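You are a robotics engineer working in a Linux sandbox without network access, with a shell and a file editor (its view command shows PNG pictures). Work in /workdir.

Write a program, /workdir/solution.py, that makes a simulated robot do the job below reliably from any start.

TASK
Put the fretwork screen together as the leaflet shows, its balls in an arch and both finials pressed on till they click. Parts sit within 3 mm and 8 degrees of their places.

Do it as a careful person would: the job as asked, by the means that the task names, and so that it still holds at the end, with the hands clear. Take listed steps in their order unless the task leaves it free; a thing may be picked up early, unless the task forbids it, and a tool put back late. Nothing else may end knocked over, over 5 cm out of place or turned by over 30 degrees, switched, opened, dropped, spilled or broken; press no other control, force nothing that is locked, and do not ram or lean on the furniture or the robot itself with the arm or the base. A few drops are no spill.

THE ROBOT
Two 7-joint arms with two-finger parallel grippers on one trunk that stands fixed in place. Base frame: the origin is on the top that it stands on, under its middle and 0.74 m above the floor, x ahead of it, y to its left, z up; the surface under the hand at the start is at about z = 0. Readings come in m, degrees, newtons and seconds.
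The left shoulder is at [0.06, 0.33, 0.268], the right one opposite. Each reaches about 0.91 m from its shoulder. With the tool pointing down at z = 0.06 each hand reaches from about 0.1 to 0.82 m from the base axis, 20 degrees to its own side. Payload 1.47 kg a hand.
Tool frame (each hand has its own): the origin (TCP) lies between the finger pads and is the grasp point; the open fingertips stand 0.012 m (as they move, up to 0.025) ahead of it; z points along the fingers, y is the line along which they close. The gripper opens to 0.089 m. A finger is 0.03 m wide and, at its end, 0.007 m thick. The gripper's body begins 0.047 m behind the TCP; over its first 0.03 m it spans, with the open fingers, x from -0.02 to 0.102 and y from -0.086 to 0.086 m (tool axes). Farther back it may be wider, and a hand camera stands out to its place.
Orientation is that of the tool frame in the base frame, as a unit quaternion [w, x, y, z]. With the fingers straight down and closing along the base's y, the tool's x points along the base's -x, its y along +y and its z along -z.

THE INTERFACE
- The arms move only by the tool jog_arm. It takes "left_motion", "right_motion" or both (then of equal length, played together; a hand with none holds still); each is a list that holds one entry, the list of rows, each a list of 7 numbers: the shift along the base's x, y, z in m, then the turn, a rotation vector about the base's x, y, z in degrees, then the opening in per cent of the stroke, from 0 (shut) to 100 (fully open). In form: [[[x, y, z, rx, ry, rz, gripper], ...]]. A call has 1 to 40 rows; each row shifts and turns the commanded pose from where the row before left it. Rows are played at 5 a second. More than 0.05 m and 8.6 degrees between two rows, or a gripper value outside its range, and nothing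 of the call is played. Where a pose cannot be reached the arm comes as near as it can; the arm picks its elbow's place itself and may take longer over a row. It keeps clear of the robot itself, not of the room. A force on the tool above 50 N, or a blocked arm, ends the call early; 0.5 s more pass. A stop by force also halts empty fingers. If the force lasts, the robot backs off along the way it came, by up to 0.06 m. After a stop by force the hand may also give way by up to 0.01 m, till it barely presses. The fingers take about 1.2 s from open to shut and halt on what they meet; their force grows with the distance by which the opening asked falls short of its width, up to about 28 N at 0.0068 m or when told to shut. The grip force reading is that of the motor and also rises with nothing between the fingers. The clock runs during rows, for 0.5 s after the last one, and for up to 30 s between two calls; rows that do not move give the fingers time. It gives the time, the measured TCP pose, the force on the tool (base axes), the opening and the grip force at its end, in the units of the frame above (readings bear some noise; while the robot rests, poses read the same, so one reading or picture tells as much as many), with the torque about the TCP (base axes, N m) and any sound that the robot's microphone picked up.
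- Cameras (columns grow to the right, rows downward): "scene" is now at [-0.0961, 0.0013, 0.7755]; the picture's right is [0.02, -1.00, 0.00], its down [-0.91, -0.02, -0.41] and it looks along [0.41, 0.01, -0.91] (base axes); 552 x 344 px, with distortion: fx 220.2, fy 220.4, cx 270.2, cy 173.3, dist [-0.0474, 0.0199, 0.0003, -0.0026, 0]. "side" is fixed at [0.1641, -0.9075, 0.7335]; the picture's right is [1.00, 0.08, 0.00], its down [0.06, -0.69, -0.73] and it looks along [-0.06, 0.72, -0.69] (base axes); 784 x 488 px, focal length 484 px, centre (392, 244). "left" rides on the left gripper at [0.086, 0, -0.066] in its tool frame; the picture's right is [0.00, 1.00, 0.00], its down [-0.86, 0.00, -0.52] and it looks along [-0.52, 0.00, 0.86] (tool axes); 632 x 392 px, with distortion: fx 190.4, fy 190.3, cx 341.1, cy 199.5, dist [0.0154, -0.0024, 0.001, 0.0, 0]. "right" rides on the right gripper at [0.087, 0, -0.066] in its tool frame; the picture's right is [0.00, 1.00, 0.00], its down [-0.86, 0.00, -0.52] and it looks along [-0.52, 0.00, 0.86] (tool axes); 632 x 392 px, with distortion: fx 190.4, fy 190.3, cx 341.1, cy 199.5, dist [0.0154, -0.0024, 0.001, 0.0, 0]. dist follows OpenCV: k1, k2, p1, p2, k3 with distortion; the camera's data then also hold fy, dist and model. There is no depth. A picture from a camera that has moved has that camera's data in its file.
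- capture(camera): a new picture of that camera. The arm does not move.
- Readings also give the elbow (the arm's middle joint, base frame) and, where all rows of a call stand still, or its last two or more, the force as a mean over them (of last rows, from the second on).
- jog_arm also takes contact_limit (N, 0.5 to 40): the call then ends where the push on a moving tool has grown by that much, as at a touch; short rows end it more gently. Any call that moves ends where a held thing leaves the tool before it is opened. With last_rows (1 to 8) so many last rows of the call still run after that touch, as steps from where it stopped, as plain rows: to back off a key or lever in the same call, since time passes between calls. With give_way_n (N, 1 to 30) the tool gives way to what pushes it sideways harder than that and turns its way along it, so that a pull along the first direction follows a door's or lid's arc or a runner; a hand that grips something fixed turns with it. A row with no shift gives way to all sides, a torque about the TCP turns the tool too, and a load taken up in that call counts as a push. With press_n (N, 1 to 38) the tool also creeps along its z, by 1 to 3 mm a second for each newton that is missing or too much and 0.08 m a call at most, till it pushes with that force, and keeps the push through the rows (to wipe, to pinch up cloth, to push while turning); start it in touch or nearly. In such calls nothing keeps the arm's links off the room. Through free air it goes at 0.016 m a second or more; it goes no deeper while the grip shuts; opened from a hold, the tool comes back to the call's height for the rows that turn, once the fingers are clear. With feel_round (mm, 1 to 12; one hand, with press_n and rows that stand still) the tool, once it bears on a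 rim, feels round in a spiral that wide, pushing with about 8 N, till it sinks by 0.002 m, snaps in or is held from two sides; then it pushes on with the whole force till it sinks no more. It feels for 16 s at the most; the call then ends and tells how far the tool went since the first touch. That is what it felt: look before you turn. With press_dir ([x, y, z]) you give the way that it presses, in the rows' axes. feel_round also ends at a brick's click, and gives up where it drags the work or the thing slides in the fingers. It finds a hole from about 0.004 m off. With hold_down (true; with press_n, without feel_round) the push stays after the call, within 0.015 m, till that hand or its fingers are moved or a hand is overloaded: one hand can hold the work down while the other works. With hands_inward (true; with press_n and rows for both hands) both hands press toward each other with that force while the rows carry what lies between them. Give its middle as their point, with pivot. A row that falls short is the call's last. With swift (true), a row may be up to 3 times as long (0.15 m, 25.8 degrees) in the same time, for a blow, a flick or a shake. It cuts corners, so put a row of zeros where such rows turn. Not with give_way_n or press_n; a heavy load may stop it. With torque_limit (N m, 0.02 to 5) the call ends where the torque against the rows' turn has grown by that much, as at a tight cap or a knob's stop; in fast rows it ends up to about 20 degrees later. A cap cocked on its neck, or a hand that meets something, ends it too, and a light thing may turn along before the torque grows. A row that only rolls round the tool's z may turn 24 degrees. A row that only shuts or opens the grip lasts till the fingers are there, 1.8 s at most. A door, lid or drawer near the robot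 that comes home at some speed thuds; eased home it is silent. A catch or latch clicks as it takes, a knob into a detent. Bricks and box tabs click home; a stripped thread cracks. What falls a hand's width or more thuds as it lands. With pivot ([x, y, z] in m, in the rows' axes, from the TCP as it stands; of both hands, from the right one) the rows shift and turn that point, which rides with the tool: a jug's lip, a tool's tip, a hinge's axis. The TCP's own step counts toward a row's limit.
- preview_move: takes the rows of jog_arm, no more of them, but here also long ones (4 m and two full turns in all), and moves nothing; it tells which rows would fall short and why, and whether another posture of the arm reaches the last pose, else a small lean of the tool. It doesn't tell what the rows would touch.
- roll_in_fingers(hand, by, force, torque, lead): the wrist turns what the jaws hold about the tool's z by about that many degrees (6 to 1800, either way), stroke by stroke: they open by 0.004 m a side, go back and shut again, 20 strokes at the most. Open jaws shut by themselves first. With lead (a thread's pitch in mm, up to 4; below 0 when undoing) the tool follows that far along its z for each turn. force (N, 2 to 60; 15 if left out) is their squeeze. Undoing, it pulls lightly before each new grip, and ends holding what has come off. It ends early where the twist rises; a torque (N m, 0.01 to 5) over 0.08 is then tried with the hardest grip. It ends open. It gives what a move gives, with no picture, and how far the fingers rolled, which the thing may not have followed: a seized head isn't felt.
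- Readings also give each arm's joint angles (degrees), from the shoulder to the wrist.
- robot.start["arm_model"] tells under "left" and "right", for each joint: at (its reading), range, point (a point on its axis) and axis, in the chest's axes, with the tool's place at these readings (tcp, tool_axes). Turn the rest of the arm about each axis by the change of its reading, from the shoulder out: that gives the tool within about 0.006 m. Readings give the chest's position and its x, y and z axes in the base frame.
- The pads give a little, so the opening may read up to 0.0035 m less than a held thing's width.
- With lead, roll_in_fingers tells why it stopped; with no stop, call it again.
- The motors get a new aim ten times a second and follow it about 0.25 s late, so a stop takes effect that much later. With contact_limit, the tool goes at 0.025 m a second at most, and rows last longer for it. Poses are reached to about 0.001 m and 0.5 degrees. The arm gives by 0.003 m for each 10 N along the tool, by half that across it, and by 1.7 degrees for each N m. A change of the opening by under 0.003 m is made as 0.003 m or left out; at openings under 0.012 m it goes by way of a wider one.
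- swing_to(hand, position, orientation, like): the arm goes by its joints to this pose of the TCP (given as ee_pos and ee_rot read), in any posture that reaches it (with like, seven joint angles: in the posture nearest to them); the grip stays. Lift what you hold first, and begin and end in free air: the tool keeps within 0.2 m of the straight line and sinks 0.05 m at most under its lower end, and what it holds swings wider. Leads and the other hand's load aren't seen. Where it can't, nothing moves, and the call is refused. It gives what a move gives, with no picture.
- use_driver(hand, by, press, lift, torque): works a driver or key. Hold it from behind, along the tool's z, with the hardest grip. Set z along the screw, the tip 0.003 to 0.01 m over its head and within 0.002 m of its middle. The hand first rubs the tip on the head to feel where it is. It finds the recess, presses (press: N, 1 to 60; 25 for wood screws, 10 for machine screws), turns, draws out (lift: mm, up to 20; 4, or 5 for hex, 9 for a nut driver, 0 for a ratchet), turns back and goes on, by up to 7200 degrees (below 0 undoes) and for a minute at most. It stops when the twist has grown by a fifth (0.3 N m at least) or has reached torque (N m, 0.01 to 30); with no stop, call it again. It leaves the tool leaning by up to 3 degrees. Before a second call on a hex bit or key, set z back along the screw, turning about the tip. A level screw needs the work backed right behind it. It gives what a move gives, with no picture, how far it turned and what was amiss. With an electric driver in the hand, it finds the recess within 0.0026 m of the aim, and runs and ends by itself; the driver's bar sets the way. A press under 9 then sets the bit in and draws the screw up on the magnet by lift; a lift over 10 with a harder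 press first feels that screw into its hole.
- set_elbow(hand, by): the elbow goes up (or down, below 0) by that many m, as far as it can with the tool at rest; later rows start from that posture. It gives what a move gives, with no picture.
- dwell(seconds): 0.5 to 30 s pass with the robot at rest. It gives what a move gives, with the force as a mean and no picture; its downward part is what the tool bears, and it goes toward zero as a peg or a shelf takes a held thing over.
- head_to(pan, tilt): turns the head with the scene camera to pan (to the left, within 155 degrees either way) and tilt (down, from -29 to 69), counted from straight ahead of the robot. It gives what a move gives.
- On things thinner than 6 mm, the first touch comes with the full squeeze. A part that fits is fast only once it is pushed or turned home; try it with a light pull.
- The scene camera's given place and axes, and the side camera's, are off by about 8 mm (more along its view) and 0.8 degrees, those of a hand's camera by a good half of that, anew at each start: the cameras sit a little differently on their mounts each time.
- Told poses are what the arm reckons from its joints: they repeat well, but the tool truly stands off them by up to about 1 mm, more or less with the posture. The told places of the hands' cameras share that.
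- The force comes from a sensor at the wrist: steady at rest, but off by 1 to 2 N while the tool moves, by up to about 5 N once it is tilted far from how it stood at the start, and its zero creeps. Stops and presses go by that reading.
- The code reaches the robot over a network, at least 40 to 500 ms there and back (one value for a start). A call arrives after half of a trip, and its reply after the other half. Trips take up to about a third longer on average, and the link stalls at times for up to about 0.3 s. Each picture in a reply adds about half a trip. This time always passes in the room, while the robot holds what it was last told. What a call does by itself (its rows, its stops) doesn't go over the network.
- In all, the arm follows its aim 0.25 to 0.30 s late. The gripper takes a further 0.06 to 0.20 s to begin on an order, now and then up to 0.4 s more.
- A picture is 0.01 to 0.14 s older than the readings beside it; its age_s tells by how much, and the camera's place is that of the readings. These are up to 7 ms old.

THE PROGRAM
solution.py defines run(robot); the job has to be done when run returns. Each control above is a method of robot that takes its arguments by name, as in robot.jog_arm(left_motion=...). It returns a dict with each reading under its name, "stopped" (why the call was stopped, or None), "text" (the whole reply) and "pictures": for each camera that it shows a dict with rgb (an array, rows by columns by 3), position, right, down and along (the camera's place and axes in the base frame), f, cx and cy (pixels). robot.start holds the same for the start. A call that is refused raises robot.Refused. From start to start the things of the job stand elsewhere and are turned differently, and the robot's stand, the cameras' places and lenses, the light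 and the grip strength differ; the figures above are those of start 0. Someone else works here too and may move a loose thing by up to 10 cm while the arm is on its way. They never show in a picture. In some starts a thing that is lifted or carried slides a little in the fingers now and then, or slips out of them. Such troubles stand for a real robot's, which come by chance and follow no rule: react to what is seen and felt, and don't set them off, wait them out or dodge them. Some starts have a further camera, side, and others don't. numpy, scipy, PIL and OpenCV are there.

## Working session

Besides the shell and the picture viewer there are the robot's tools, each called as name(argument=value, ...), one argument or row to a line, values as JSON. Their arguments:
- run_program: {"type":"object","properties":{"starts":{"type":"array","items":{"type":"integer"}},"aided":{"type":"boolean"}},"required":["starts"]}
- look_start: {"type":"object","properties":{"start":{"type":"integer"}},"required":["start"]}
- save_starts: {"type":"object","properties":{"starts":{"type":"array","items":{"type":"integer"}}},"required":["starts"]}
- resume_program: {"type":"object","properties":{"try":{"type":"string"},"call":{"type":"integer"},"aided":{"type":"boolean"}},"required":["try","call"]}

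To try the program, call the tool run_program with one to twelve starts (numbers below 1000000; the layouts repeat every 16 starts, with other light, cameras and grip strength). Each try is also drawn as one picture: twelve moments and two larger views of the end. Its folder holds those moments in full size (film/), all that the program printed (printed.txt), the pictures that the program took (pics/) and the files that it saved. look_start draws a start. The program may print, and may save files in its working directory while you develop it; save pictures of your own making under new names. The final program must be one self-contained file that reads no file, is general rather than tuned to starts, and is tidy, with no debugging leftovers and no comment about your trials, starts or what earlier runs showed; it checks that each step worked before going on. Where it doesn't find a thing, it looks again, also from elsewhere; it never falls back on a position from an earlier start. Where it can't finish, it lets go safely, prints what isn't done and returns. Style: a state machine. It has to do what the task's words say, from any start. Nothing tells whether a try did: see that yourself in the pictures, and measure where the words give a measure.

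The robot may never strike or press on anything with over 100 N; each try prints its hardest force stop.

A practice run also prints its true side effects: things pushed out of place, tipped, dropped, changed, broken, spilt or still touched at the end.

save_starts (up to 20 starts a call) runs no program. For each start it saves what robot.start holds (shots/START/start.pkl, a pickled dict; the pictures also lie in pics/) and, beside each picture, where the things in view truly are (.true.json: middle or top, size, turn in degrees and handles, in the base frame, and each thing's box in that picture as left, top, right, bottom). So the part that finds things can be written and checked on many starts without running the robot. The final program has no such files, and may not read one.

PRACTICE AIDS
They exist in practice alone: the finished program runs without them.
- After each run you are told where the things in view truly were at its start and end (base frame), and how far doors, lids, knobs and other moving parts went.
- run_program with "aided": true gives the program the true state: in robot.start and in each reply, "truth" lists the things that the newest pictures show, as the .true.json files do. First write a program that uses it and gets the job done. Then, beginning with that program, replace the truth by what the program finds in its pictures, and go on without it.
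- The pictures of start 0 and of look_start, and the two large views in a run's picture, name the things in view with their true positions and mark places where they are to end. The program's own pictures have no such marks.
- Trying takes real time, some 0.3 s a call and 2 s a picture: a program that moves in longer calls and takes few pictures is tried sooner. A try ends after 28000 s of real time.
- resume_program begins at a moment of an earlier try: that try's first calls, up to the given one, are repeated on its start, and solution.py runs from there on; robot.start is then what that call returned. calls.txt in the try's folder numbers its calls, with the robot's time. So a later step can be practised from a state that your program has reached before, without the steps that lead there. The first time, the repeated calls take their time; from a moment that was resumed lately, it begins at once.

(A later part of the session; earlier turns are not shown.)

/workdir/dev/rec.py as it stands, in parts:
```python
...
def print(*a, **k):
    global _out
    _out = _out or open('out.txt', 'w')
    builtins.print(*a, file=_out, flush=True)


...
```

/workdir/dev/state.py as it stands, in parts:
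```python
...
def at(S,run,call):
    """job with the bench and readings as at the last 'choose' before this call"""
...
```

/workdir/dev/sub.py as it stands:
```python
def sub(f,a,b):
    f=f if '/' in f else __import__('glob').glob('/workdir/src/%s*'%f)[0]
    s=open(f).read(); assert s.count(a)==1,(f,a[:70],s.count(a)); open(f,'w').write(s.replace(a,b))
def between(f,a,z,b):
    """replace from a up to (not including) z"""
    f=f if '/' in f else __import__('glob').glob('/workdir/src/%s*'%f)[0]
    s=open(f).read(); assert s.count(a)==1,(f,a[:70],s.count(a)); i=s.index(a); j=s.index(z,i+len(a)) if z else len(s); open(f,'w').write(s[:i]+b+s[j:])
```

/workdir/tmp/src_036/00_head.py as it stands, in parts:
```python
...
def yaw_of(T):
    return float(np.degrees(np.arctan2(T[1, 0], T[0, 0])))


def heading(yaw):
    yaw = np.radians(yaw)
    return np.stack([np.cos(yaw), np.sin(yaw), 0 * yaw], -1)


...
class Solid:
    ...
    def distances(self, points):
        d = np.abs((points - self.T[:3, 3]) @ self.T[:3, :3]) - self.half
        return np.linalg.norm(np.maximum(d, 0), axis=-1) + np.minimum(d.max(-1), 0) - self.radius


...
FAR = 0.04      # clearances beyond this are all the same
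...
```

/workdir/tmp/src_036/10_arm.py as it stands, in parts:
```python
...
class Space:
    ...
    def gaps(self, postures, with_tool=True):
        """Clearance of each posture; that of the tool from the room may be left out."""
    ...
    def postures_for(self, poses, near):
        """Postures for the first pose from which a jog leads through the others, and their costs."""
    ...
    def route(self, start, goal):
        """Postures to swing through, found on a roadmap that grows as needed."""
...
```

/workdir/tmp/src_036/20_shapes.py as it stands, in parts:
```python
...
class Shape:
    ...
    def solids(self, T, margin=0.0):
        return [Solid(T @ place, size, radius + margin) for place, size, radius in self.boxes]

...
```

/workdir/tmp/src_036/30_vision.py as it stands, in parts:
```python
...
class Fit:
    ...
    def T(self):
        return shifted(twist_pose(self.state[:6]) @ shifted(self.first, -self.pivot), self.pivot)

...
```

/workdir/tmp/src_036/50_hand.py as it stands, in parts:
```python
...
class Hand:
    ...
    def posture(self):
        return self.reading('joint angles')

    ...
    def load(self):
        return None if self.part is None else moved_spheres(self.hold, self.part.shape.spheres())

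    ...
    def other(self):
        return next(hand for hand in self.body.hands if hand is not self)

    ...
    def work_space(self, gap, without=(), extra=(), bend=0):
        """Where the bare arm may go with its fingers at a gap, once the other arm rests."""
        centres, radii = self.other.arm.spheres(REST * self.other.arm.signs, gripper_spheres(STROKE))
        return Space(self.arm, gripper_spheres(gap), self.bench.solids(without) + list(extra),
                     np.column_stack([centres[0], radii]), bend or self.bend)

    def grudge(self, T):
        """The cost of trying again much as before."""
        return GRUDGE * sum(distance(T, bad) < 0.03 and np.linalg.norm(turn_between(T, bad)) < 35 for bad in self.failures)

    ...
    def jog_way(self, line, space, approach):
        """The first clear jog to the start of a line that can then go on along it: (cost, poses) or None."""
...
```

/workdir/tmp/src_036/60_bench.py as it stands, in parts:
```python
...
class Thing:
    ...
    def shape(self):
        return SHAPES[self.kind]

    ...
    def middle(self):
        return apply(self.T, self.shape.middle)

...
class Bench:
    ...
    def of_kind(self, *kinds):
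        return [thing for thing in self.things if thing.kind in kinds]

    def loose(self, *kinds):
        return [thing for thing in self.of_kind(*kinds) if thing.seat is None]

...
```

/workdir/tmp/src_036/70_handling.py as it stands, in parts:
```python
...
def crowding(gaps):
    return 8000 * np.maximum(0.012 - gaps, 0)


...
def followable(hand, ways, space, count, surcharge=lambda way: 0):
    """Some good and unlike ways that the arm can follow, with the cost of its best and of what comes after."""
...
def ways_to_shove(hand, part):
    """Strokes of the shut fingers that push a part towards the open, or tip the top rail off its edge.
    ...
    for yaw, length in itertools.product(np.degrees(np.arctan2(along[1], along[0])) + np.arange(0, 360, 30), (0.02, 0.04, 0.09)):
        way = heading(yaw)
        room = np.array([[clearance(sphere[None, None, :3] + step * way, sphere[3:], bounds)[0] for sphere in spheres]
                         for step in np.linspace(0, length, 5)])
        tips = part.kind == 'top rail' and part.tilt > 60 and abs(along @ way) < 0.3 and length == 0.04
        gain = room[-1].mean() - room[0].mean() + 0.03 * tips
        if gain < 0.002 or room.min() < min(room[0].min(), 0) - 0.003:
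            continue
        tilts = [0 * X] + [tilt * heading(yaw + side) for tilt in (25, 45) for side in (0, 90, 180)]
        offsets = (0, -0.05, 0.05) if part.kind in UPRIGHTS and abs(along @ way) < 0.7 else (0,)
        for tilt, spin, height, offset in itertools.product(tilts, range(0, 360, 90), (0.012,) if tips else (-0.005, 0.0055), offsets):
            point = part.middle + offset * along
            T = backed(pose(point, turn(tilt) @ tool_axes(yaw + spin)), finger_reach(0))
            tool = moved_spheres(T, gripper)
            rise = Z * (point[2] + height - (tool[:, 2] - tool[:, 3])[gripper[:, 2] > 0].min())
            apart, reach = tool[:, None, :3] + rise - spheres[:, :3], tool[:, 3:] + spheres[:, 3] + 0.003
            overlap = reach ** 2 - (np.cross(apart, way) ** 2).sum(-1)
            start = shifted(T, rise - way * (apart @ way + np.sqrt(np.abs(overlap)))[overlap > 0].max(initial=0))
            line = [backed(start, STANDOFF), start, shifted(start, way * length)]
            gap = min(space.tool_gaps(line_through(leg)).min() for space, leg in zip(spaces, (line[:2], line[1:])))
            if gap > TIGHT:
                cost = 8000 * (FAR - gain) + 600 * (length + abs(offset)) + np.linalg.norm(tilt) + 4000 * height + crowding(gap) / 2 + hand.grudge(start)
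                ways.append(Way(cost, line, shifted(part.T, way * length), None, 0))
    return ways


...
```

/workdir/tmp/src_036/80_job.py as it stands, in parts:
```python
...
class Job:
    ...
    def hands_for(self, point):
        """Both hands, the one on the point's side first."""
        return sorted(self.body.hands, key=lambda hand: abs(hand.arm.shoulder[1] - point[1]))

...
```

```bash
cd /workdir; cat src/60_bench.py
```

```text
# ----------------------------------------------------------------------------- what is on the table

TALLEST_PART = 0.19
LEAFLET_HEIGHT = 0.265
UPRIGHTS = (*SHOULDERS, 'post')
SMALL_PARTS = ('ball', 'finial')
LONG_PARTS = (*UPRIGHTS, 'top rail')
PART_KINDS = (*LONG_PARTS, *SMALL_PARTS)
FLAT_THINGS = ('board', 'block', 'jig', 'bottom rail', 'top rail')
CONVINCING = 0.55       # the least quality of a fit that counts as seeing a thing


class Thing:
    """A part or a fixture; seat is where on the screen it has been set in."""

    def __init__(self, kind, T, quality=1.0):
        self.kind, self.T, self.quality, self.seat = kind, T, quality, None
        self.stays_in_reach = False     # known to be within reach when the screen stands

    @property
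    def shape(self):
        return SHAPES[self.kind]

    @property
    def middle(self):
        return apply(self.T, self.shape.middle)

    @property
    def tilt(self):
        tilt = angle(self.T[:3, 2], Z)
        return min(tilt, 180 - tilt) if self.kind in ('ball', 'top rail') else tilt

    @property
    def stands(self):
        return self.kind in UPRIGHTS and self.tilt < 20

    def solids(self):
        return self.shape.solids(self.T, 0.006 if self.kind == 'leaflet' else 0.0)


class Seat:
    """A part's place on the screen; entry is how far above it the part first meets what takes it."""

    def __init__(self, step, kind, x, height, entry):
        self.step, self.kind, self.entry = step, kind, entry
        self.place = pose((x / 1000, 0, height))
        self.part = None
        self.home = False       # whether that part needs no more pressing

    def receive(self, part):
        self.part, part.seat, self.home = part, self, self.kind != 'finial'


def leaflet_seats():
    """The leaflet's steps: spindles in an arch, posts, balls, top rail, finials."""
    arch = ('low spindle', 'middle spindle', 'high spindle', 'middle spindle', 'low spindle')
    return ([Seat(0, kind, x, 0.007, TENON) for kind, x in zip(arch, SPINDLE_HOLES)]
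            + [Seat(1, 'post', x, 0.007, TENON) for x in POST_HOLES]
            + [Seat(2, 'ball', x, 0.007 + SHOULDERS[kind] / 1000, 0.157 - SHOULDERS[kind] / 1000) for kind, x in zip(arch, SPINDLE_HOLES)]
            + [Seat(3, 'top rail', 0, 0.151, 0.032)]
            + [Seat(4, 'finial', x, 0.169, 0.014) for x in POST_HOLES])


class Bench:
    """What is known of the table and of the things on it."""

    def __init__(self):
        self.edges = []         # of the table: (pose, is a wall, margin)
        self.things = []
        self.seats = leaflet_seats()
        self.surveyed = False
        self.vacated = []       # places from which parts have had to be moved aside

    def of_kind(self, *kinds):
        return [thing for thing in self.things if thing.kind in kinds]

    def loose(self, *kinds):
        return [thing for thing in self.of_kind(*kinds) if thing.seat is None]

    def wanted(self, *kinds):
        """The kind of each part that the screen still lacks and whose place is not known."""
        return [kind for kind in kinds for _ in range(sum(seat.kind == kind for seat in self.seats) - len(self.of_kind(kind)))]

    def neighbours(self, part):
        """The other parts that lie close beside one."""
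        spheres = moved_spheres(part.T, part.shape.spheres())
        return [other for other in self.loose(*PART_KINDS) if other is not part and not other.stands
                and clearance(spheres[None, :, :3], spheres[:, 3], other.solids())[0] < 0.02]

    def put(self, kind, T):
        """Note the pose of a thing of which there is only one."""
        self.things = [thing for thing in self.things if thing.kind != kind] + [Thing(kind, T)]

    @property
    def rail(self):
        return self.of_kind('bottom rail')[0]

    def room(self):
        """The table, the walls and the mast; low down, fingers may feel their way a little past the table's edge."""
        walls = [Solid(edge @ pose((0.25 + back - margin, 0, 1 + foot)), (0.5, 4, 2))
                 for edge, wall, margin in self.edges if wall for back, foot in ((0, 0.09), (0.015, -0.2))]
        return [slab((-0.3, -1.2, -0.2), (1.0, 1.2, 0))] + walls + MAST

    def brinks(self):
        """Where no part should be pushed: past the table's edges and in among the robot's columns."""
        return ([Solid(edge @ pose(X * 0.25), (0.5, 4, 4)) for edge, _, _ in self.edges]
                + [slab((-0.5, -0.33, 0), (0.09, 0.33, 1)), slab((-0.5, -1, 0), (0, 1, 1))]
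                + [Solid(pose(column.T[:3, 3] * [1, 1, 0]), radius=0.11) for column in COLUMNS[::2]])

    def screens(self, without=()):
        """What can stand in the way of a look."""
        return MAST + [solid for thing in self.things if thing not in without and thing.kind != 'peg' for solid in thing.solids()]

    def solids(self, without=()):
        """What can stand in the way of a move."""
        if self.surveyed:
            return self.room() + [solid for thing in self.things if thing not in without for solid in thing.solids()]
        leaflets = [solid for thing in self.of_kind('leaflet') for solid in thing.shape.solids(thing.T, 0.03)]
        return self.room() + [slab((0.05, -1, 0), (0.7, 1, TALLEST_PART))] + (leaflets or [slab((0.4, -1, 0), (0.7, 1, LEAFLET_HEIGHT + 0.01))])

    def finished_screen(self):
        return [solid for seat in self.seats for solid in SHAPES[seat.kind].solids(self.rail.T @ seat.place)]

    def is_behind_screen(self, part):
        """Whether a part lies between the robot and the place of the screen."""
        along, across, _ = apply(inverse(self.rail.T), part.middle)
        return abs(along) < 0.2 and across > 0

    def has_fallen_by_screen(self, part):
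        return part.kind in UPRIGHTS and not part.stands and self.covers(self.rail, part.middle, 0.15)

    def covers(self, thing, points, margin=0.0):
        """Which points lie over or under a flat thing."""
        return np.any([solid.distances(points * [1, 1, 0] + Z * solid.T[2, 3]) < margin for solid in thing.solids()], 0)

    def ground(self, near=(0.3, 0), radius=0.9, step=0.004):
        """Points on the table, and on the flat things on it, round a place."""
        points = lattice((-0.17, 0.65, step), (-0.9, 0.9, step), 0).reshape(-1, 3)
        points = points[np.linalg.norm(points[:, :2] - near[:2], axis=1) < radius]
        for edge, _, _ in self.edges:
            points = points[apply(inverse(edge), points)[:, 0] < 0.01]
        for thing in sorted(self.of_kind(*FLAT_THINGS), key=lambda thing: thing.middle[2]):
            points[self.covers(thing, points), 2] = thing.middle[2] + thing.shape.high[2] / 2
        return points

    # --- reading pictures

    def fit(self, thing, views, shift=3.0, T=None, shape=None):
        """Fit a thing that lies about, or another pose or shape in its stead; it may be off by shift mm."""
        T, shape = thing.T if T is None else T, shape or thing.shape
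        if thing.kind in SMALL_PARTS:
            spread, pivot = (shift, shift, 1.5, 8, 8, 8), None
        elif thing.stands:
            spread, pivot = (shift, shift, 0.5 if T[2, 3] < 0.01 else 3, 0.5, 0.5, 6), T[:3, 3]
        elif thing.kind in UPRIGHTS or abs(T[2, 3]) > 0.002:
            spread, pivot = (shift, shift, 3, 4, 4, 4), None
        else:
            spread, pivot = (shift, shift, 0.3, 0.1, 0.1, 0.5 * shift), None
        return Fit(shape, T, views, spread, 0.0013 * shift, self.screens([thing]), pivot)

    def find_plank(self, kind, views, near=(0.3, 0), radius=0.9):
        """Look for the top rail, the board or the block, flat on the table."""
        shape, best = SHAPES[kind], None
        others = [thing for thing in self.things if thing.kind != kind]
        covered = [solid for thing in others for solid in thing.shape.solids(thing.T, 0.002) if thing.kind not in ('jig', 'peg')]
        for score, T in plank_poses(views, shape.colour, shape.high, 2, covered, near, radius):
            thing = Thing(kind, T)
            fit = self.fit(thing, witnesses(views, thing.middle + 0.015 * Z, self.screens(self.of_kind(*UPRIGHTS, kind)), 5), 7)
            print(f'   {kind} {score:.2f} q{fit.quality:.2f} {fit.T[:2, 3].round(3)}')  # DEV
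            if score > 0.3 and fit.quality > (0.6 if kind == 'top rail' else 0.3) and (best is None or score + fit.quality > best[0]):
                best = (score + fit.quality, fit.T)
        if best:
            self.put(kind, best[1])

    def find_block(self, views):
        """The full block lies under the middle of the uprights, along their rows."""
        places = np.array([thing.T[:2, 3] for thing in self.loose(*UPRIGHTS) if thing.stands])
        if len(places) > 3:
            along = np.linalg.svd(places - places.mean(0))[2][0]
            self.put('block', axis_pose((*places.mean(0), 0), Z, (*along, 0)))
            self.find_plank('block', views, places.mean(0), 0.012)

    def find_pegs(self, views):
        """The board may lie either way round; its pegs tell which."""
        for board in self.of_kind('board'):
            ways = [apply(board.T @ flat_pose(0, 0, 0, yaw), np.array(PEGS) / 1000) for yaw in (0, 180)]
            places = max(ways, key=lambda way: sightings(views, SHAPES['peg'], [Z], way + 0.005 * Z).sum())
            self.things = [thing for thing in self.things if thing.kind != 'peg'] + [Thing('peg', pose(place)) for place in places]

    def find_uprights(self, views, near=(0.3, 0), radius=0.9):
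        """Look for the spindles and posts that are wanted and stand upright."""
        kinds = self.wanted(*UPRIGHTS)
        places = self.ground(near, radius) * [1, 1, 0]
        for thing in self.of_kind(*UPRIGHTS, 'leaflet') + [self.rail] * (not self.surveyed):
            places = places[~self.covers(thing, places, 0.015)]
        found = [Thing('high spindle', pose(place + 0.007 * Z))
                 for place in upright_places(views, places, len(kinds), self.screens(self.of_kind('block')))]
        self.things += found
        for shift in (6, 3):
            fits = [self.upright_fits(thing, views, shift) for thing in found]
            costs = np.array([[-fit[kind].quality for kind in kinds] for fit in fits]).reshape(len(found), len(kinds))
            for i, j in zip(*linear_sum_assignment(costs)):
                found[i].kind, found[i].T, found[i].quality = kinds[j], fits[i][kinds[j]].T, -costs[i, j]
        for thing, fit in zip(found, fits):  # DEV
            print('   upright', thing.kind, thing.T[:2, 3].round(4), [round(f.quality, 2) for f in fit.values()], round(yaw_of(thing.T) % 90))  # DEV
        for thing in sorted(found, key=lambda thing: thing.quality):
            if thing.quality < 0.45 or any(distance(thing.T, other.T) < 0.025 for other in self.of_kind(*UPRIGHTS) if other is not thing):
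                self.things.remove(thing)

    def upright_fits(self, thing, views, shift):
        """The best fit of each kind of upright; one that has been let go may stand on top of things, not in a hole."""
        views = witnesses(views, thing.middle, MAST, 6)
        heights = [0.007] + [self.ground(thing.middle, 0.006)[:, 2].max(initial=0)] * self.surveyed
        return {kind: max((self.fit(thing, views, shift, flat_pose(*thing.T[:2, 3], height, yaw_of(thing.T) + yaw), SHAPES[kind])
                           for height in heights for yaw in ((0, 22, 45, 68) if kind == 'post' else (0,))), key=lambda fit: fit.quality)
                for kind in UPRIGHTS}

    def is_sure(self, thing, views):
        """Whether a find needs no closer look; with three close views it may be a little less plain."""
        ranges = [np.linalg.norm(view.eye - thing.middle) for view in witnesses(views, thing.middle + 0.005 * Z, self.screens(), 3)]
        return len(ranges) > 1 and ranges[0] < 0.5 and thing.quality > CONVINCING - 0.1 * (len(ranges) == 3 and ranges[2] < 0.32)

    def find_fallen(self, views):
        """Look for wanted long parts that lie or lean somewhere; returns the places of doubtful ones."""
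        floors = [Solid(edge @ pose(X * 2), (4, 8, 0.002)) for edge, wall, _ in self.edges if not wall] + [slab((-4, -4, -0.002), (-0.15, 4, 0))]
        known = [solid for thing in self.things if thing.shape.colour == 'red' for solid in thing.shape.solids(thing.T, 0.004)]
        length = max(SHAPES[kind].length for kind in self.wanted(*LONG_PARTS))
        points = self.ground(step=0.004)[:, None] + np.outer(np.r_[0.005:0.03:0.005, 0.03:min(0.7 * length, 0.2):0.008], Z)
        points = stray_red(views, points.reshape(-1, 3), known + floors, self.screens())
        found = [self.fallen_part(ends, witnesses(views, np.mean(ends, 0) + 0.01 * Z, self.screens(), 5))
                 for ends in sticks_among(points, length, 4)]
        found.sort(key=lambda thing: -thing.quality)
        for thing in found:  # DEV
            print('   fallen', thing.kind, thing.middle.round(4), round(thing.tilt, 1), round(thing.quality, 2))  # DEV
        if found and self.is_sure(found[0], views):
            self.things.append(found[0])
            return self.find_fallen(views) if self.wanted(*LONG_PARTS) else []
        return [thing.middle for thing in found[:2] if thing.quality > 0.25]

    def fallen_part(self, ends, views):
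        """The wanted long part that best explains something red between two ends."""
        things, span, along = [], np.linalg.norm(ends[1] - ends[0]), unit(ends[1] - ends[0])
        for kind in sorted(set(self.wanted(*LONG_PARTS))):
            across, lack = unit(np.cross(Z, along)), min(abs(SHAPES[kind].length - span), 0.1)
            if kind == 'top rail':
                turns = [(np.cross(along, across), along), (across, along)]
            else:
                rolls = (0, 30, 60) if kind == 'post' and abs(along[2]) > 0.3 else (0,)
                turns = [(axis, turn(axis * roll) @ Z) for axis in (along, -along) for roll in rolls if axis[2] > -0.85]
            slides = np.linspace(0, lack, 1 + int(lack / 0.012))
            for axes, slide in itertools.product(turns, slides - slides.mean()):
                thing = Thing(kind, SHAPES[kind].centred(np.mean(ends, 0) + slide * along, *axes))
                thing.T = self.fit(thing, views, 7).T
                fit = self.fit(thing, views)
                things.append(Thing(kind, fit.T, fit.quality))
        return max(things, key=lambda thing: thing.quality)

    def find_small_parts(self, views, spot):
        """Look for the balls and finials that are wanted; returns the places of doubtful ones.

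        A ball is doubtful while its bore is not plain, unless it lies at the spot that the views were taken for."""
        screens, places = self.screens(), self.ground(step=0.0025)
        for thing in self.things:
            if thing.kind not in (*FLAT_THINGS, 'peg') and thing.shape.solids(thing.T)[0].low[2] < 0.03:
                places = places[~self.covers(thing, places, 0.008 if thing.kind != 'leaflet' else -0.03)]
        pale = places[colour_map(views, 'pale', places + 0.017 * Z, screens) > 0.2]
        places = places[KDTree(pale).query(places, distance_upper_bound=0.008)[0] < 1]
        guesses = []
        for kind, axes, height in (('ball', [Z], 0.0165), ('finial', [Z], 0.02), ('finial', unit(ring(18) - 0.1 * Z), 0.0125)):
            if self.wanted(kind):
                scores = sightings(views, SHAPES[kind], axes, places + height * Z, screens)
                guesses += [(kind, places[i] + height * Z, axes[scores[i].argmax()])
                            for i in peaks(places, scores.max(1, initial=0), 0.02, 0.2, 4 + len(self.wanted(*SMALL_PARTS)))]
        found = [self.small_part(kind, middle, axis, witnesses(views, middle, screens, 5)) for kind, middle, axis in guesses]
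        doubtful = []
        for thing in sorted(found, key=lambda thing: -thing.quality):
            apart = all(np.linalg.norm(other.middle - thing.middle) > 0.024 for other in self.of_kind(*SMALL_PARTS) + doubtful)
            if apart and thing.quality > 0.3:  # DEV
                print('   small', thing.kind, thing.middle.round(4), round(thing.tilt), round(thing.quality, 2))  # DEV
            if apart and thing.quality > 0.3 and self.wanted(thing.kind):
                plain = (thing.kind != 'ball' or np.linalg.norm(thing.middle[:2] - spot[:2]) < 0.03
                         or bore_evidence(witnesses(views, thing.middle, screens, 5), thing.middle, thing.T[None, :3, 2])[0] > 0.35)
                (self.things if plain and self.is_sure(thing, views) else doubtful).append(thing)
        return [thing.middle for thing in doubtful[:3]]

    def small_part(self, kind, middle, axis, views):
        """Make the best of a guess at a ball or a finial; a single view counts for little."""
        if kind == 'ball':
            axes = [dome(6)[bore_evidence(views, middle, dome(6)).argmax()]]
        else:
            axes = [axis, axis * [-1, -1, 1]][:1 + (axis[2] < 0.5)]
        things = [Thing(kind, SHAPES[kind].centred(middle, axis)) for axis in axes]
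        fit = max((self.fit(thing, views) for thing in things), key=lambda fit: fit.quality)
        return Thing(kind, fit.T, fit.quality * (1 if len(views) > 1 else 0.4))

    def review(self, views, near=(0.3, 0), radius=0.9):
        """Forget what the views no longer bear out round a place, and look for all that is missing there.

        Returns the places that are worth a closer look."""
        for thing in self.loose(*PART_KINDS, 'block', 'board'):
            seen = witnesses(views, thing.middle + 0.003 * Z, self.screens([thing]))
            if np.linalg.norm(thing.middle[:2] - near[:2]) < radius and len(seen) > 1:
                fit = self.fit(thing, seen)
                print(f'   review {thing.kind} {thing.middle.round(3)} q{fit.quality:.2f}')  # DEV
                if fit.quality < 0.35:
                    self.things.remove(thing)
        if self.wanted(*UPRIGHTS):
            self.find_uprights(views, near, radius)
        if not self.of_kind('block'):
            self.find_block(views)
        for kind in ('top rail', 'block', 'board'):
            if not self.of_kind(kind):
                self.find_plank(kind, views, near, radius)
                if kind == 'board':
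                    self.find_pegs(views)
        return ((self.find_fallen(views) if self.wanted(*LONG_PARTS) else [])
                + (self.find_small_parts(views, near) if self.wanted(*SMALL_PARTS) else []))

    def free_places(self, part):
        """Poses in the open, on the bare table, for a part to be laid aside; the best first."""
        places = self.ground(part.middle, 0.5, 0.02)
        for edge, _, _ in self.edges:
            places = places[apply(inverse(edge), places)[:, 0] < -0.12]
        places, room = places[(places[:, 2] == 0) & (places[:, 0] > self.rail.T[0, 3])], 0.05
        places = places[KDTree([part.middle, *self.vacated]).query(places + part.middle[2] * Z)[0] > 0.04]
        if part.kind == 'top rail':
            lying = [flat_pose(0, 0, 0, yaw_of(thing.T)) for thing in (part, self.rail)]
        elif part.kind in UPRIGHTS:
            level = part.shape.centred(0 * Z, part.T[:3, 2] * [1, 1, 0], part.T[:3, 0])
            lying = [flat_pose(0, 0, 0, yaw) @ level for yaw in range(0, 360, 45)]
        else:
            lying = [shifted(part.T, -part.middle)]
        lying = [shifted(T, -Z * apply(T, part.shape.edges[:, :3])[:, 2].min()) for T in lying]
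        poses = np.array([shifted(T, place) for T in lying for place in places])
        spheres = part.shape.spheres()
        centres = spheres[:, :3] @ np.swapaxes(poses[:, :3, :3], 1, 2) + poses[:, None, :3, 3]
        others = room + clearance(centres, spheres[:, 3] + room, self.solids([part])[1:])
        screen = room + clearance(centres, spheres[:, 3] + room, self.finished_screen())
        costs = np.linalg.norm((poses[:, :3, 3] - part.T[:3, 3])[:, :2], axis=1) - 16 * np.minimum(others, 0.05) - 8 * screen
        return poses[peaks(poses[:, :3, 3], np.where(others > 0.012, -costs, -np.inf), 0.05, -np.inf, 12)]
```

```bash
cd /workdir/dev; grep -n '^== free' ../runs/036_start90/out.txt | head -2; grep -n '^== free' ../runs/036_start78/out.txt | head -2;  grep -n '^== free' ../runs/036_start89/out.txt | head -2
cat > top.py <<'E'
"""top view of the bench: python3 top.py RUN CALL"""
from state import *
S=build.load()
job=at(S,sys.argv[1],int(sys.argv[2])); B=job.bench
xs=np.arange(-0.15,0.6,0.002); ys=np.arange(-0.7,0.7,0.002)
im=np.full((len(xs),len(ys),3),255,np.uint8)
P=np.stack(np.meshgrid(xs,ys,indexing='ij'),-1)
for z,col in ((0.005,(200,200,200)),(0.017,(160,190,160)),(0.03,(100,100,220)),(0.065,(0,0,160)),(0.16,(120,0,0))):
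    pts=np.concatenate([P,np.full(P.shape[:2]+(1,),z)],-1).reshape(-1,3)
    for s in B.solids()[1:]+S.COLUMNS:
        im.reshape(-1,3)[s.distances(pts)<=0]=col
for t in B.loose(*S.PART_KINDS):
    print(t.kind,t.middle.round(3),round(t.tilt),t.T[:3,2].round(2))
    cv2.circle(im,(int((t.middle[1]+.7)/.002),int((t.middle[0]+.15)/.002)),8,(0,140,255),1)
for t in B.of_kind('board','block','bottom rail'): print(t.kind,t.middle.round(3),round(S.yaw_of(t.T)))
cv2.imwrite('/workdir/tmp/%s.png'%(sys.argv[3] if len(sys.argv)>3 else 'o'),im[::-1,::-1])
E
python3 top.py 036_start90 715 a; python3 top.py 036_start78 640 b; python3 top.py 036_start89 620 c; python3 -c "
import cv2,numpy as np
cv2.imwrite('/workdir/tmp/o.png',np.hstack([cv2.imread('/workdir/tmp/%s.png'%k)[:,300:] for k in 'abc']))"
```

```text
429:== free None clock 1277.2 cpu 135 call 705
437:== free None clock 1303.2 cpu 141 call 718
369:== free None clock 1069.3 cpu 112 call 600
380:== free None clock 1094.1 cpu 122 call 613
361:== free None clock 949.5 cpu 136 call 576
369:== free None clock 973.9 cpu 146 call 589
finial [ 0.184 -0.262  0.013] 97 [-0.43  0.89 -0.12]
bottom rail [ 0.19  -0.05   0.015] 90
block [0.302 0.34  0.013] 70
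board [ 0.23  -0.41   0.006] 90
finial [ 0.143 -0.339  0.012] 96 [ 0.13  0.99 -0.1 ]
bottom rail [ 0.19  -0.05   0.015] 90
block [0.284 0.351 0.013] 122
board [ 0.23  -0.41   0.006] 90
finial [ 0.012 -0.397  0.02 ] 2 [-0.02 -0.02  1.  ]
bottom rail [ 0.19  -0.1    0.015] 90
block [0.359 0.284 0.013] 75
board [ 0.23  -0.461  0.006] 90
```

View /workdir/tmp/o.png

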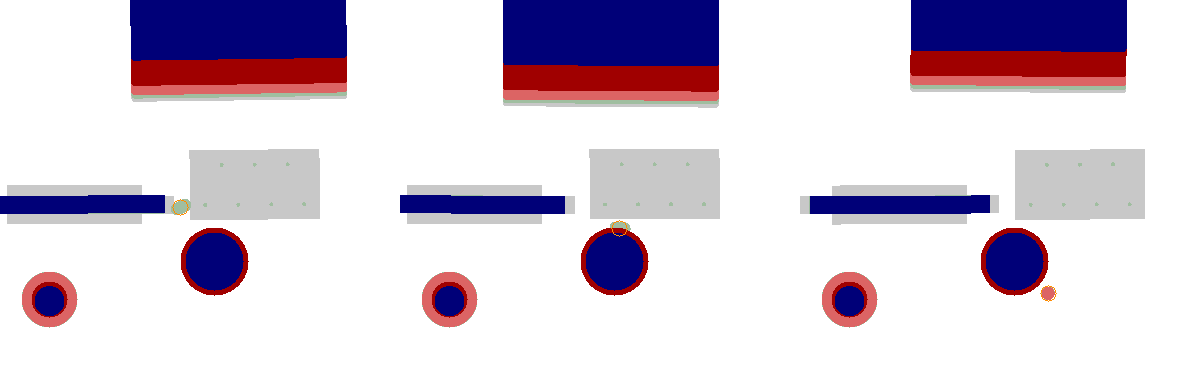

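```bash
cd /workdir/dev; cat > whyshove.py <<'E'
"""python3 whyshove.py RUN CALL"""
from state import *
import time
S=build.load()
job=at(S,sys.argv[1],int(sys.argv[2])); B=job.bench
part=[p for p in B.loose(*S.PART_KINDS) if len(sys.argv)<4 or p.kind==sys.argv[3]][0]
print(part.kind,part.middle.round(3))
for hand in job.hands_for(part.middle):
    t=time.time(); ways=S.ways_to_shove(hand,part); t1=time.time()
    good=S.followable(hand,ways,hand.work_space(0),9)[0]
    print(hand.side,len(ways),'ways',len(good),'followable',round(t1-t,1),round(time.time()-t1,1),'q',hand.posture.round(),hand.T[:3,3].round(3))
    hand.body.readings[hand.side+'_finger_gap']=0
    hand.body.readings[hand.other.side+'_joint angles']=S.REST*hand.other.arm.signs
    space=hand.space(); approach=hand.work_space(0)
    for w in good:
        jog=hand.jog_way(w.line,space,approach); ps=(approach.postures_for(w.line,hand.posture) or approach.postures_for(w.line,S.REST*hand.arm.signs))[:2]
        print('  ',round(w.cost),(w.hold-part.T)[:2,3].round(3),w.line[1][:3,2].round(2),round(S.yaw_of(w.line[1])),'jog',jog and round(jog[0]),[(round(e),q.round().astype(int).tolist(),float(space.gaps(q)[0].round(4)),space.route(hand.posture,q) is not None) for e,q in ps[:1]])
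E
python3 whyshove.py 036_start90 705; python3 whyshove.py 036_start78 600; python3 whyshove.py 036_start89 576; sed -n 369,402p ../runs/036_start78/out.txt | cut -c1-230;  sed -n 361,392p ../runs/036_start89/out.txt | cut -c1-230
```

```text
finial [ 0.184 -0.262  0.013]
right 0 ways 0 followable 0.5 0.0 q [ 17. -43.  26. 152.   3.  88. -37.] [ 0.21  -0.221  0.212]
left 0 ways 0 followable 0.4 0.0 q [ 12. -47.   0.  55.   0.  50.   0.] [0.024 0.338 1.052]
finial [ 0.145 -0.339  0.012]
right 0 ways 0 followable 2.2 0.0 q [ -2. -49.  -2. 159. -14.  90. -31.] [ 0.205 -0.398  0.203]
left 0 ways 0 followable 2.2 0.0 q [ 12. -47.   0.  55.   0.  50.   0.] [0.022 0.338 1.052]
finial [ 0.012 -0.397  0.02 ]
right 78 ways 0 followable 1.1 0.3 q [-126.  -59.  -23.  160.   -6.   98.   36.] [-0.035 -0.404  0.211]
left 78 ways 0 followable 1.1 0.0 q [ 12. -47.   0.  55.   0.  50.   0.] [0.024 0.338 1.052]
== free None clock 1069.3 cpu 112 call 600
Setback: there is no room to grip the finial
== recover None clock 1069.3 cpu 117 call 600
== choose None clock 1082.5 cpu 117 call 601
== search None clock 1082.5 cpu 117 call 601
   review board [ 0.23  -0.41   0.006] q0.97
   small finial [ 0.1447 -0.3378  0.0125] 105 0.63
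   small finial [-0.029  -0.7076  0.0122] 97 0.39
   small finial [-0.0597 -0.7004  0.0126] 94 0.36
   small finial [-0.0351 -0.71    0.0201] 2 0.35
== choose None clock 1094.1 cpu 122 call 613
== free None clock 1094.1 cpu 122 call 613
   preview: right hand would fall short: row 2 (row 2: the arm would meet the robot's body; short by 0.089 m and 0.0 degrees; another posture of the arm reaches the last pose)
   preview: right hand would fall short: row 2 (row 2: the arm would meet the robot's body; short by 0.089 m and 0.0 degrees; another posture of the arm reaches the last pose)
   preview: right hand would fall short: row 2 (row 2: the arm would meet the robot's body; short by 0.087 m and 0.0 degrees; another posture of the arm reaches the last pose)
   preview: right hand would fall short: row 2 (row 2: the arm would meet the robot's body; short by 0.089 m and 0.0 degrees; another posture of the arm reaches the last pose)
   preview: right hand would fall short: row 2 (row 2: the arm would meet the robot's body; short by 0.089 m and 0.0 degrees; another posture of the arm reaches the last pose)
Setback: the right hand cannot get there
== recover None clock 1124.1 cpu 125 call 625
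== choose None clock 1127.4 cpu 125 call 626
== search None clock 1127.4 cpu 125 call 626
   review board [ 0.23  -0.41   0.006] q0.98
   small finial [ 0.1427 -0.3393  0.0122] 96 0.9
   small finial [-0.0346 -0.7107  0.0205] 6 0.44
   small finial [-0.0301 -0.7092  0.0122] 98 0.4
   small finial [-0.0622 -0.7031  0.0127] 90 0.34
== choose None clock 1141.5 cpu 130 call 638
== free None clock 1141.5 cpu 130 call 638
   preview: right hand would fall short: row 2 (row 2: the arm would meet the robot's body; short by 0.007 m and 0.0 degrees; no clear posture reaches the last pose from here; it does with the tool turned by [-21
   preview: right hand would fall short: row 2 (row 2: the arm would meet the robot's body; short by 0.009 m and 0.0 degrees; no clear posture reaches the last pose from here)
   preview: right hand would fall short: row 2 (row 2: the arm would meet the robot's body; short by 0.01 m and 0.0 degrees; no clear posture reaches the last pose from here)
   preview: right hand would fall short: row 2 (row 2: the arm would meet the robot's body; short by 0.007 m and 0.0 degrees; no clear posture reaches the last pose from here)
   preview: right hand would fall short: row 2 (row 2: the arm would meet the robot's body; short by 0.007 m and 0.0 degrees; no clear posture reaches the last pose from here; it does with the tool turned by [-21
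Setback: the right hand cannot get there
== free None clock 949.5 cpu 136 call 576
Setback: there is no room to grip the finial
== recover None clock 949.5 cpu 138 call 576
== choose None clock 962.3 cpu 139 call 577
== search None clock 962.3 cpu 139 call 577
   review board [ 0.23  -0.461  0.006] q0.99
   small finial [ 0.0121 -0.3968  0.0196] 2 0.9
== choose None clock 973.9 cpu 143 call 589
== free None clock 973.9 cpu 146 call 589
   preview: right hand would fall short: row 1, 2 (row 1: the arm would meet the robot's body; short by 0.019 m and 0.0 degrees; another posture of the arm reaches the last pose)
   preview: right hand would fall short: row 1, 2 (row 1: the arm would meet the robot's body; short by 0.01 m and 0.0 degrees; another posture of the arm reaches the last pose)
   preview: right hand would fall short: row 1, 2 (row 1: the arm would meet the robot's body; short by 0.019 m and 0.0 degrees; another posture of the arm reaches the last pose)
   preview: right hand would fall short: row 1, 2 (row 1: the arm would meet the robot's body; short by 0.01 m and 0.0 degrees; another posture of the arm reaches the last pose)
   preview: right hand would fall short: row 1, 2 (row 1: the arm would meet the robot's body; short by 0.019 m and 0.0 degrees; another posture of the arm reaches the last pose)
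   preview: right hand would fall short: row 1, 2 (row 1: the arm would meet the robot's body; short by 0.01 m and 0.0 degrees; another posture of the arm reaches the last pose)
   preview: right hand would fall short: row 1, 2 (row 1: the arm would meet the robot's body; short by 0.01 m and 0.0 degrees; another posture of the arm reaches the last pose)
Setback: the right hand cannot get there
== recover None clock 1006.9 cpu 147 call 606
== choose None clock 1009.9 cpu 148 call 607
== search None clock 1009.9 cpu 148 call 607
   review board [ 0.23  -0.461  0.006] q0.98
   small finial [ 0.0124 -0.3972  0.0197] 2 0.92
== choose None clock 1022.4 cpu 152 call 619
== free None clock 1022.4 cpu 154 call 619
   preview: right hand would fall short: row 2 (row 2: the arm would meet the robot's body; short by 0.019 m and 0.0 degrees; no clear posture reaches the last pose from here; it does with the tool turned by [-14
   preview: right hand would fall short: row 2 (row 2: the arm would meet the robot's body; short by 0.019 m and 0.0 degrees; no clear posture reaches the last pose from here; it does with the tool turned by [-14
   preview: right hand would fall short: row 2 (row 2: the arm would meet the robot's body; short by 0.019 m and 0.0 degrees; no clear posture reaches the last pose from here; it does with the tool turned by [-14
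   preview: right hand would fall short: row 2 (row 2: the arm would meet the robot's body; short by 0.02 m and 0.0 degrees; no clear posture reaches the last pose from here)
   preview: right hand would fall short: row 2 (row 2: the arm would meet the robot's body; short by 0.02 m and 0.0 degrees; no clear posture reaches the last pose from here)
Setback: the right hand cannot get there
== recover None clock 1044.4 cpu 155 call 631
== choose None clock 1047.3 cpu 156 call 632
```

```bash
cd /workdir/dev; cp -r ../src /workdir/tmp/src_pre037; python3 - <<'E'
from sub import *
sub('70',"""        tilts = [0 * X] + [tilt * heading(yaw + side) for tilt in (25, 45) for side in (0, 90, 180)]
""","""        tilts = [0 * X] + [tilt * heading(yaw + side) for tilt in (20, 35, 50) for side in range(0, 360, 45)]
""")
sub('70',"itertools.product(tilts, range(0, 360, 90), (0.012,)","itertools.product(tilts, range(0, 360, 45), (0.012,)")
E
python3 whyshove.py 036_start90 705; python3 whyshove.py 036_start78 600; python3 whyshove.py 036_start89 576
```

```text
finial [ 0.184 -0.262  0.013]
right 5 ways 4 followable 2.0 0.1 q [ 17. -43.  26. 152.   3.  88. -37.] [ 0.21  -0.221  0.212]
   413 [ 0.04  -0.003] [-0.38  0.43 -0.82] -100 jog 129 [(122, [-23, -31, 8, 170, 23, 74, 64], 0.04, True)]
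   428 [ 0.04  -0.003] [-0.5   0.58 -0.64] 8 jog 60 [(111, [37, -18, -64, 161, 6, 72, -19], 0.037, True)]
   428 [ 0.04  -0.003] [-0.5   0.58 -0.64] 74 jog 75 [(98, [23, -11, -48, 160, 14, 73, -117], 0.035, True)]
   434 [ 0.04  -0.003] [-0.5   0.58 -0.64] 41 jog 92 [(103, [-6, -8, -18, 161, 18, 74, -77], 0.0335, True)]
left 5 ways 0 followable 2.0 0.0 q [ 12. -47.   0.  55.   0.  50.   0.] [0.024 0.338 1.052]
finial [ 0.145 -0.339  0.012]
right 0 ways 0 followable 14.4 0.0 q [ -2. -49.  -2. 159. -14.  90. -31.] [ 0.205 -0.398  0.203]
left 0 ways 0 followable 13.8 0.0 q [ 12. -47.   0.  55.   0.  50.   0.] [0.022 0.338 1.052]
finial [ 0.012 -0.397  0.02 ]
right 455 ways 2 followable 6.4 0.9 q [-126.  -59.  -23.  160.   -6.   98.   36.] [-0.035 -0.404  0.211]
   75 [ 0.054 -0.072] [ 0.61  0.46 -0.64] -86 jog None [(223, [-114, 0, -29, 152, -1, 78, -46], 0.04, True)]
   115 [ 0.054 -0.072] [ 0.61  0.46 -0.64] -143 jog 153 [(187, [-152, -2, 9, 151, 1, 81, 0], 0.04, True)]
left 455 ways 0 followable 6.6 0.2 q [ 12. -47.   0.  55.   0.  50.   0.] [0.024 0.338 1.052]
```

```bash
cd /workdir/dev; python3 - <<'E'
from sub import *
sub('70',"""                cost = 8000 * (FAR - gain) + 600 * (length + abs(offset)) + np.linalg.norm(tilt) + 4000 * height + crowding(gap) / 2 + hand.grudge(start)
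""","""                cost = 8000 * (FAR - gain) + 600 * (length + abs(offset)) + np.linalg.norm(tilt) + spin % 90 + 4000 * height
                cost += crowding(gap) / 2 + hand.grudge(start)
""")
E
grep -l ' shove ' ../runs/03[0-6]*/out.txt | while read f; do echo $f; grep -B1 ' shove ' $f | cut -c1-120 | head -4; done; grep -n 'def clearance' -A22 ../src/00_head.py; grep -n 'def line_through' -A10 ../src/00_head.py
```

```text
../runs/031_start51/out.txt
== free None clock 1049.9 cpu 152 call 670
   shove finial right cost -52 from [ 0.114 -0.417  0.012] by [-0.042 -0.08   0.   ] z [-0.63  0.33 -0.71]
../runs/031_start59/out.txt
== free ('middle spindle', 0.05) clock 483.9 cpu 98 call 320
   shove low spindle right cost 257 from [ 0.1   -0.252  0.018] by [0.022 0.034 0.   ] z [ 0.59 -0.38 -0.71]
--
== free ('middle spindle', 0.05) clock 532.3 cpu 111 call 343
../runs/032_start65/out.txt
== free ('post', -0.155) clock 633.1 cpu 107 call 370
   shove ball right cost 273 from [ 0.371 -0.336  0.015] by [-0.026 -0.086  0.   ] z [ 0.41 -0.12 -0.91]
../runs/032_start67/out.txt
== free None clock 968.9 cpu 129 call 575
   shove finial right cost -52 from [ 0.114 -0.417  0.012] by [-0.041 -0.08   0.   ] z [-0.63  0.32 -0.71]
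../runs/033_start71/out.txt
== free ('top rail', 0.0) clock 1511.7 cpu 211 call 820
   shove top rail left cost 273 from [0.446 0.237 0.015] by [-0.079  0.043  0.   ] z [ 0.  0. -1.]
../runs/034_start65/out.txt
== free None clock 603.5 cpu 93 call 360
   shove finial right cost 120 from [ 0.374 -0.182  0.011] by [0.013 0.038 0.   ] z [ 0.4  -0.13 -0.91]
../runs/034_start71/out.txt
== free None clock 980.0 cpu 113 call 560
   shove ball right cost 239 from [ 0.39  -0.143  0.017] by [-0.047 -0.077  0.   ] z [ 0.6  -0.37 -0.71]
--
== free None clock 1179.3 cpu 125 call 660
../runs/034_start80/out.txt
== free None clock 1092.1 cpu 139 call 634
   shove finial left cost 152 from [0.238 0.145 0.013] by [0.035 0.083 0.   ] z [-0.39  0.16 -0.91]
--
== free None clock 1134.3 cpu 147 call 654
../runs/034_start83/out.txt
== free None clock 282.9 cpu 65 call 177
   shove finial right cost -19 from [ 0.115 -0.416  0.012] by [-0.043 -0.079  0.   ] z [-0.62  0.34 -0.71]
../runs/036_start83/out.txt
== free None clock 1056.4 cpu 136 call 671
   shove finial right cost -52 from [ 0.115 -0.416  0.012] by [-0.042 -0.08   0.   ] z [-0.63  0.33 -0.71]
--
== free None clock 1096.1 cpu 143 call 690
../runs/036_start89/out.txt
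== free None clock 1145.8 cpu 178 call 696
   shove finial right cost 354 from [ 0.012 -0.397  0.02 ] by [-0.016  0.011  0.   ] z [ 0.41  0.58 -0.71]
153:def clearance(centres, radii, solids):
154-    """Least gap between each set of spheres (sets, spheres, 3) and the solids."""
155-    gaps = np.full(centres.shape[:2], FAR)
156-    low, high = centres.min(0) - radii[:, None] - FAR, centres.max(0) + radii[:, None] + FAR
157-    for solid in solids:
158-        near = np.flatnonzero(np.all((low < solid.high) & (high > solid.low), 1))
159-        if len(near):
160-            gaps[:, near] = np.minimum(gaps[:, near], solid.distances(centres[:, near]) - radii[near])
161-    return gaps.min(1)
162-
163-
164-def sphere_gap(a, radii_a, b, radii_b):
165-    """Least gap between sets of spheres a and b, set by set."""
166-    squares = (a * a).sum(-1)[..., :, None] + (b * b).sum(-1)[..., None, :] - 2 * a @ np.swapaxes(b, -1, -2)
167-    return (np.sqrt(np.maximum(squares, 0)) - radii_a[:, None] - radii_b).min((-1, -2))
104:def line_through(poses, shift=0.015, twist=6.0):
105-    """Closely spaced poses along the straight lines through the given ones."""
106-    line = [poses[0]]
107-    for a, b in zip(poses, poses[1:]):
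108-        n = steps_between(a, b, shift, twist)
109-        line += [between(a, b, (i + 1) / n) for i in range(n)]
110-    return np.array(line)
111-
112-
113-def beads(points, radius, spacing=None):
114-    """Spheres (x, y, z, r) strung along a line through the points."""
```

```bash
cd /workdir/dev; python3 whyshove.py 031_start59 320 "low spindle" | cut -c1-150; python3 whyshove.py 033_start71 820 "top rail" | cut -c1-150;  python3 whyshove.py 036_start83 671 finial | cut -c1-150
```

```text
low spindle [ 0.1   -0.252  0.018]
right 151 ways 0 followable 28.5 0.5 q [-12. -47.   0.  55.  -0.  50.   0.] [ 0.024 -0.322  1.052]
left 151 ways 0 followable 29.5 0.8 q [ 12. -47.   0.  55.   0.  50.   0.] [ 0.19  -0.099  0.202]
top rail [0.446 0.237 0.015]
left 3215 ways 9 followable 14.2 0.2 q [  85.   43. -117.  136.   60.   86.   52.] [0.44  0.366 0.203]
   157 [-0.04  -0.001] [ 0.  0. -1.] 91 jog 250 [(46, [99, 39, -91, 134, 48, 58, 69], 0.04, True)]
   159 [-0.04  -0.001] [ 0.  0. -1.] 1 jog 42 [(59, [97, 24, -86, 134, 33, 49, -11], 0.0347, True)]
   159 [-0.04  -0.001] [ 0.  0. -1.] -179 jog None [(76, [97, 39, -89, 132, 47, 58, 159], 0.04, True)]
   161 [-0.04  -0.001] [ 0.  0. -1.] -89 jog None [(91, [100, 24, -89, 135, 33, 49, -101], 0.0079, True)]
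   177 [-0.04  -0.001] [ 0.01 -0.34 -0.94] 91 jog 49 [(32, [86, 37, -92, 135, 63, 70, 47], 0.04, True)]
   177 [-0.04  -0.001] [ 0.01 -0.34 -0.94] -89 jog None [(100, [88, 12, -88, 138, 43, 51, -120], 0.04, True)]
   178 [-0.04  -0.001] [ 0.01 -0.34 -0.94] 1 jog 37 [(64, [84, 37, -90, 134, 64, 69, -43], 0.0355, True)]
   178 [-0.04  -0.001] [ 0.01 -0.34 -0.94] -179 jog 146 [(60, [84, 37, -90, 134, 64, 69, 137], 0.04, True)]
   180 [-0.04  -0.001] [-0.25  0.24 -0.94] 89 jog 330 [(166, [72, 31, -60, 113, 17, 69, 94], 0.0059, True)]
right 3215 ways 9 followable 14.1 0.2 q [-12. -47.   0.  55.   0.  50.   0.] [ 0.024 -0.322  1.052]
   157 [-0.04  -0.001] [ 0.  0. -1.] 91 jog 489 [(304, [52, 56, 4, 51, -3, 73, -36], 0.04, True)]
   159 [-0.04  -0.001] [ 0.  0. -1.] 1 jog None [(352, [52, 58, 5, 47, -4, 74, 54], 0.0347, True)]
   159 [-0.04  -0.001] [ 0.  0. -1.] -179 jog None [(337, [57, 59, -6, 47, 6, 74, -129], 0.04, True)]
   161 [-0.04  -0.001] [ 0.  0. -1.] -89 jog None [(322, [52, 56, 4, 51, -3, 73, 144], 0.0079, True)]
   180 [-0.04  -0.001] [ 0.24  0.25 -0.94] -1 jog None [(183, [48, 35, 7, 96, -13, 31, 62], 0.035, True)]
   180 [-0.04  -0.001] [ 0.24  0.25 -0.94] 179 jog None [(193, [46, 35, 10, 95, -16, 31, -115], 0.035, True)]
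   181 [-0.04  -0.001] [ 0.24  0.25 -0.94] 93 jog None [(175, [47, 34, 9, 97, -15, 30, -25], 0.0275, True)]
   187 [-0.04  -0.001] [ 0.34  0.01 -0.94] -89 jog None [(250, [64, 42, -5, 81, -19, 49, 161], 0.0371, True)]
   202 [-0.04  -0.001] [ 0.  0. -1.] 136 jog 406 [(326, [57, 58, -7, 47, 6, 74, -84], 0.04, True)]
finial [ 0.115 -0.416  0.012]
right 650 ways 9 followable 14.2 0.2 q [ 106.   63. -147.  156.   11.   98.  -51.] [ 0.155 -0.425  0.222]
   -110 [-0.042 -0.08 ] [-0.51  0.26 -0.82] -27 jog 181 [(199, [85, 43, -112, 162, 28, 79, -35], 0.04, True)]
   -107 [-0.042 -0.08 ] [-0.17  0.55 -0.82] 57 jog None [(216, [101, 22, -161, 165, 13, 72, -134], 0.0327, True)]
   -107 [-0.042 -0.08 ] [-0.17  0.55 -0.82] -123 jog 185 [(214, [58, 46, -113, 162, 37, 86, 21], 0.0327, True)]
   -106 [-0.042 -0.08 ] [-0.51  0.26 -0.82] 63 jog 189 [(208, [97, 30, -124, 163, 19, 73, -113], 0.04, True)]
   -106 [-0.042 -0.08 ] [-0.51  0.26 -0.82] -117 jog 363 [(219, [84, 44, -109, 162, 31, 80, 54], 0.04, True)]
   -95 [-0.042 -0.08 ] [-0.68  0.35 -0.64] 153 jog None [(242, [62, -35, -97, 148, -28, 86, -155], 0.032, True)]
   -68 [-0.042 -0.08 ] [-0.17  0.55 -0.82] 158 jog None [(223, [59, 41, -118, 161, 32, 84, 113], 0.04, True)]
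   -65 [-0.042 -0.08 ] [-0.17  0.55 -0.82] -72 jog 203 [(224, [84, 26, -142, 164, 20, 74, -6], 0.0335, True)]
   -64 [-0.042 -0.08 ] [-0.51  0.26 -0.82] -157 jog None [(225, [83, 47, -109, 161, 32, 81, 97], 0.04, True)]
left 650 ways 0 followable 14.8 0.1 q [ 12. -47.   0.  55.   0.  50.   0.] [0.024 0.337 1.051]
```

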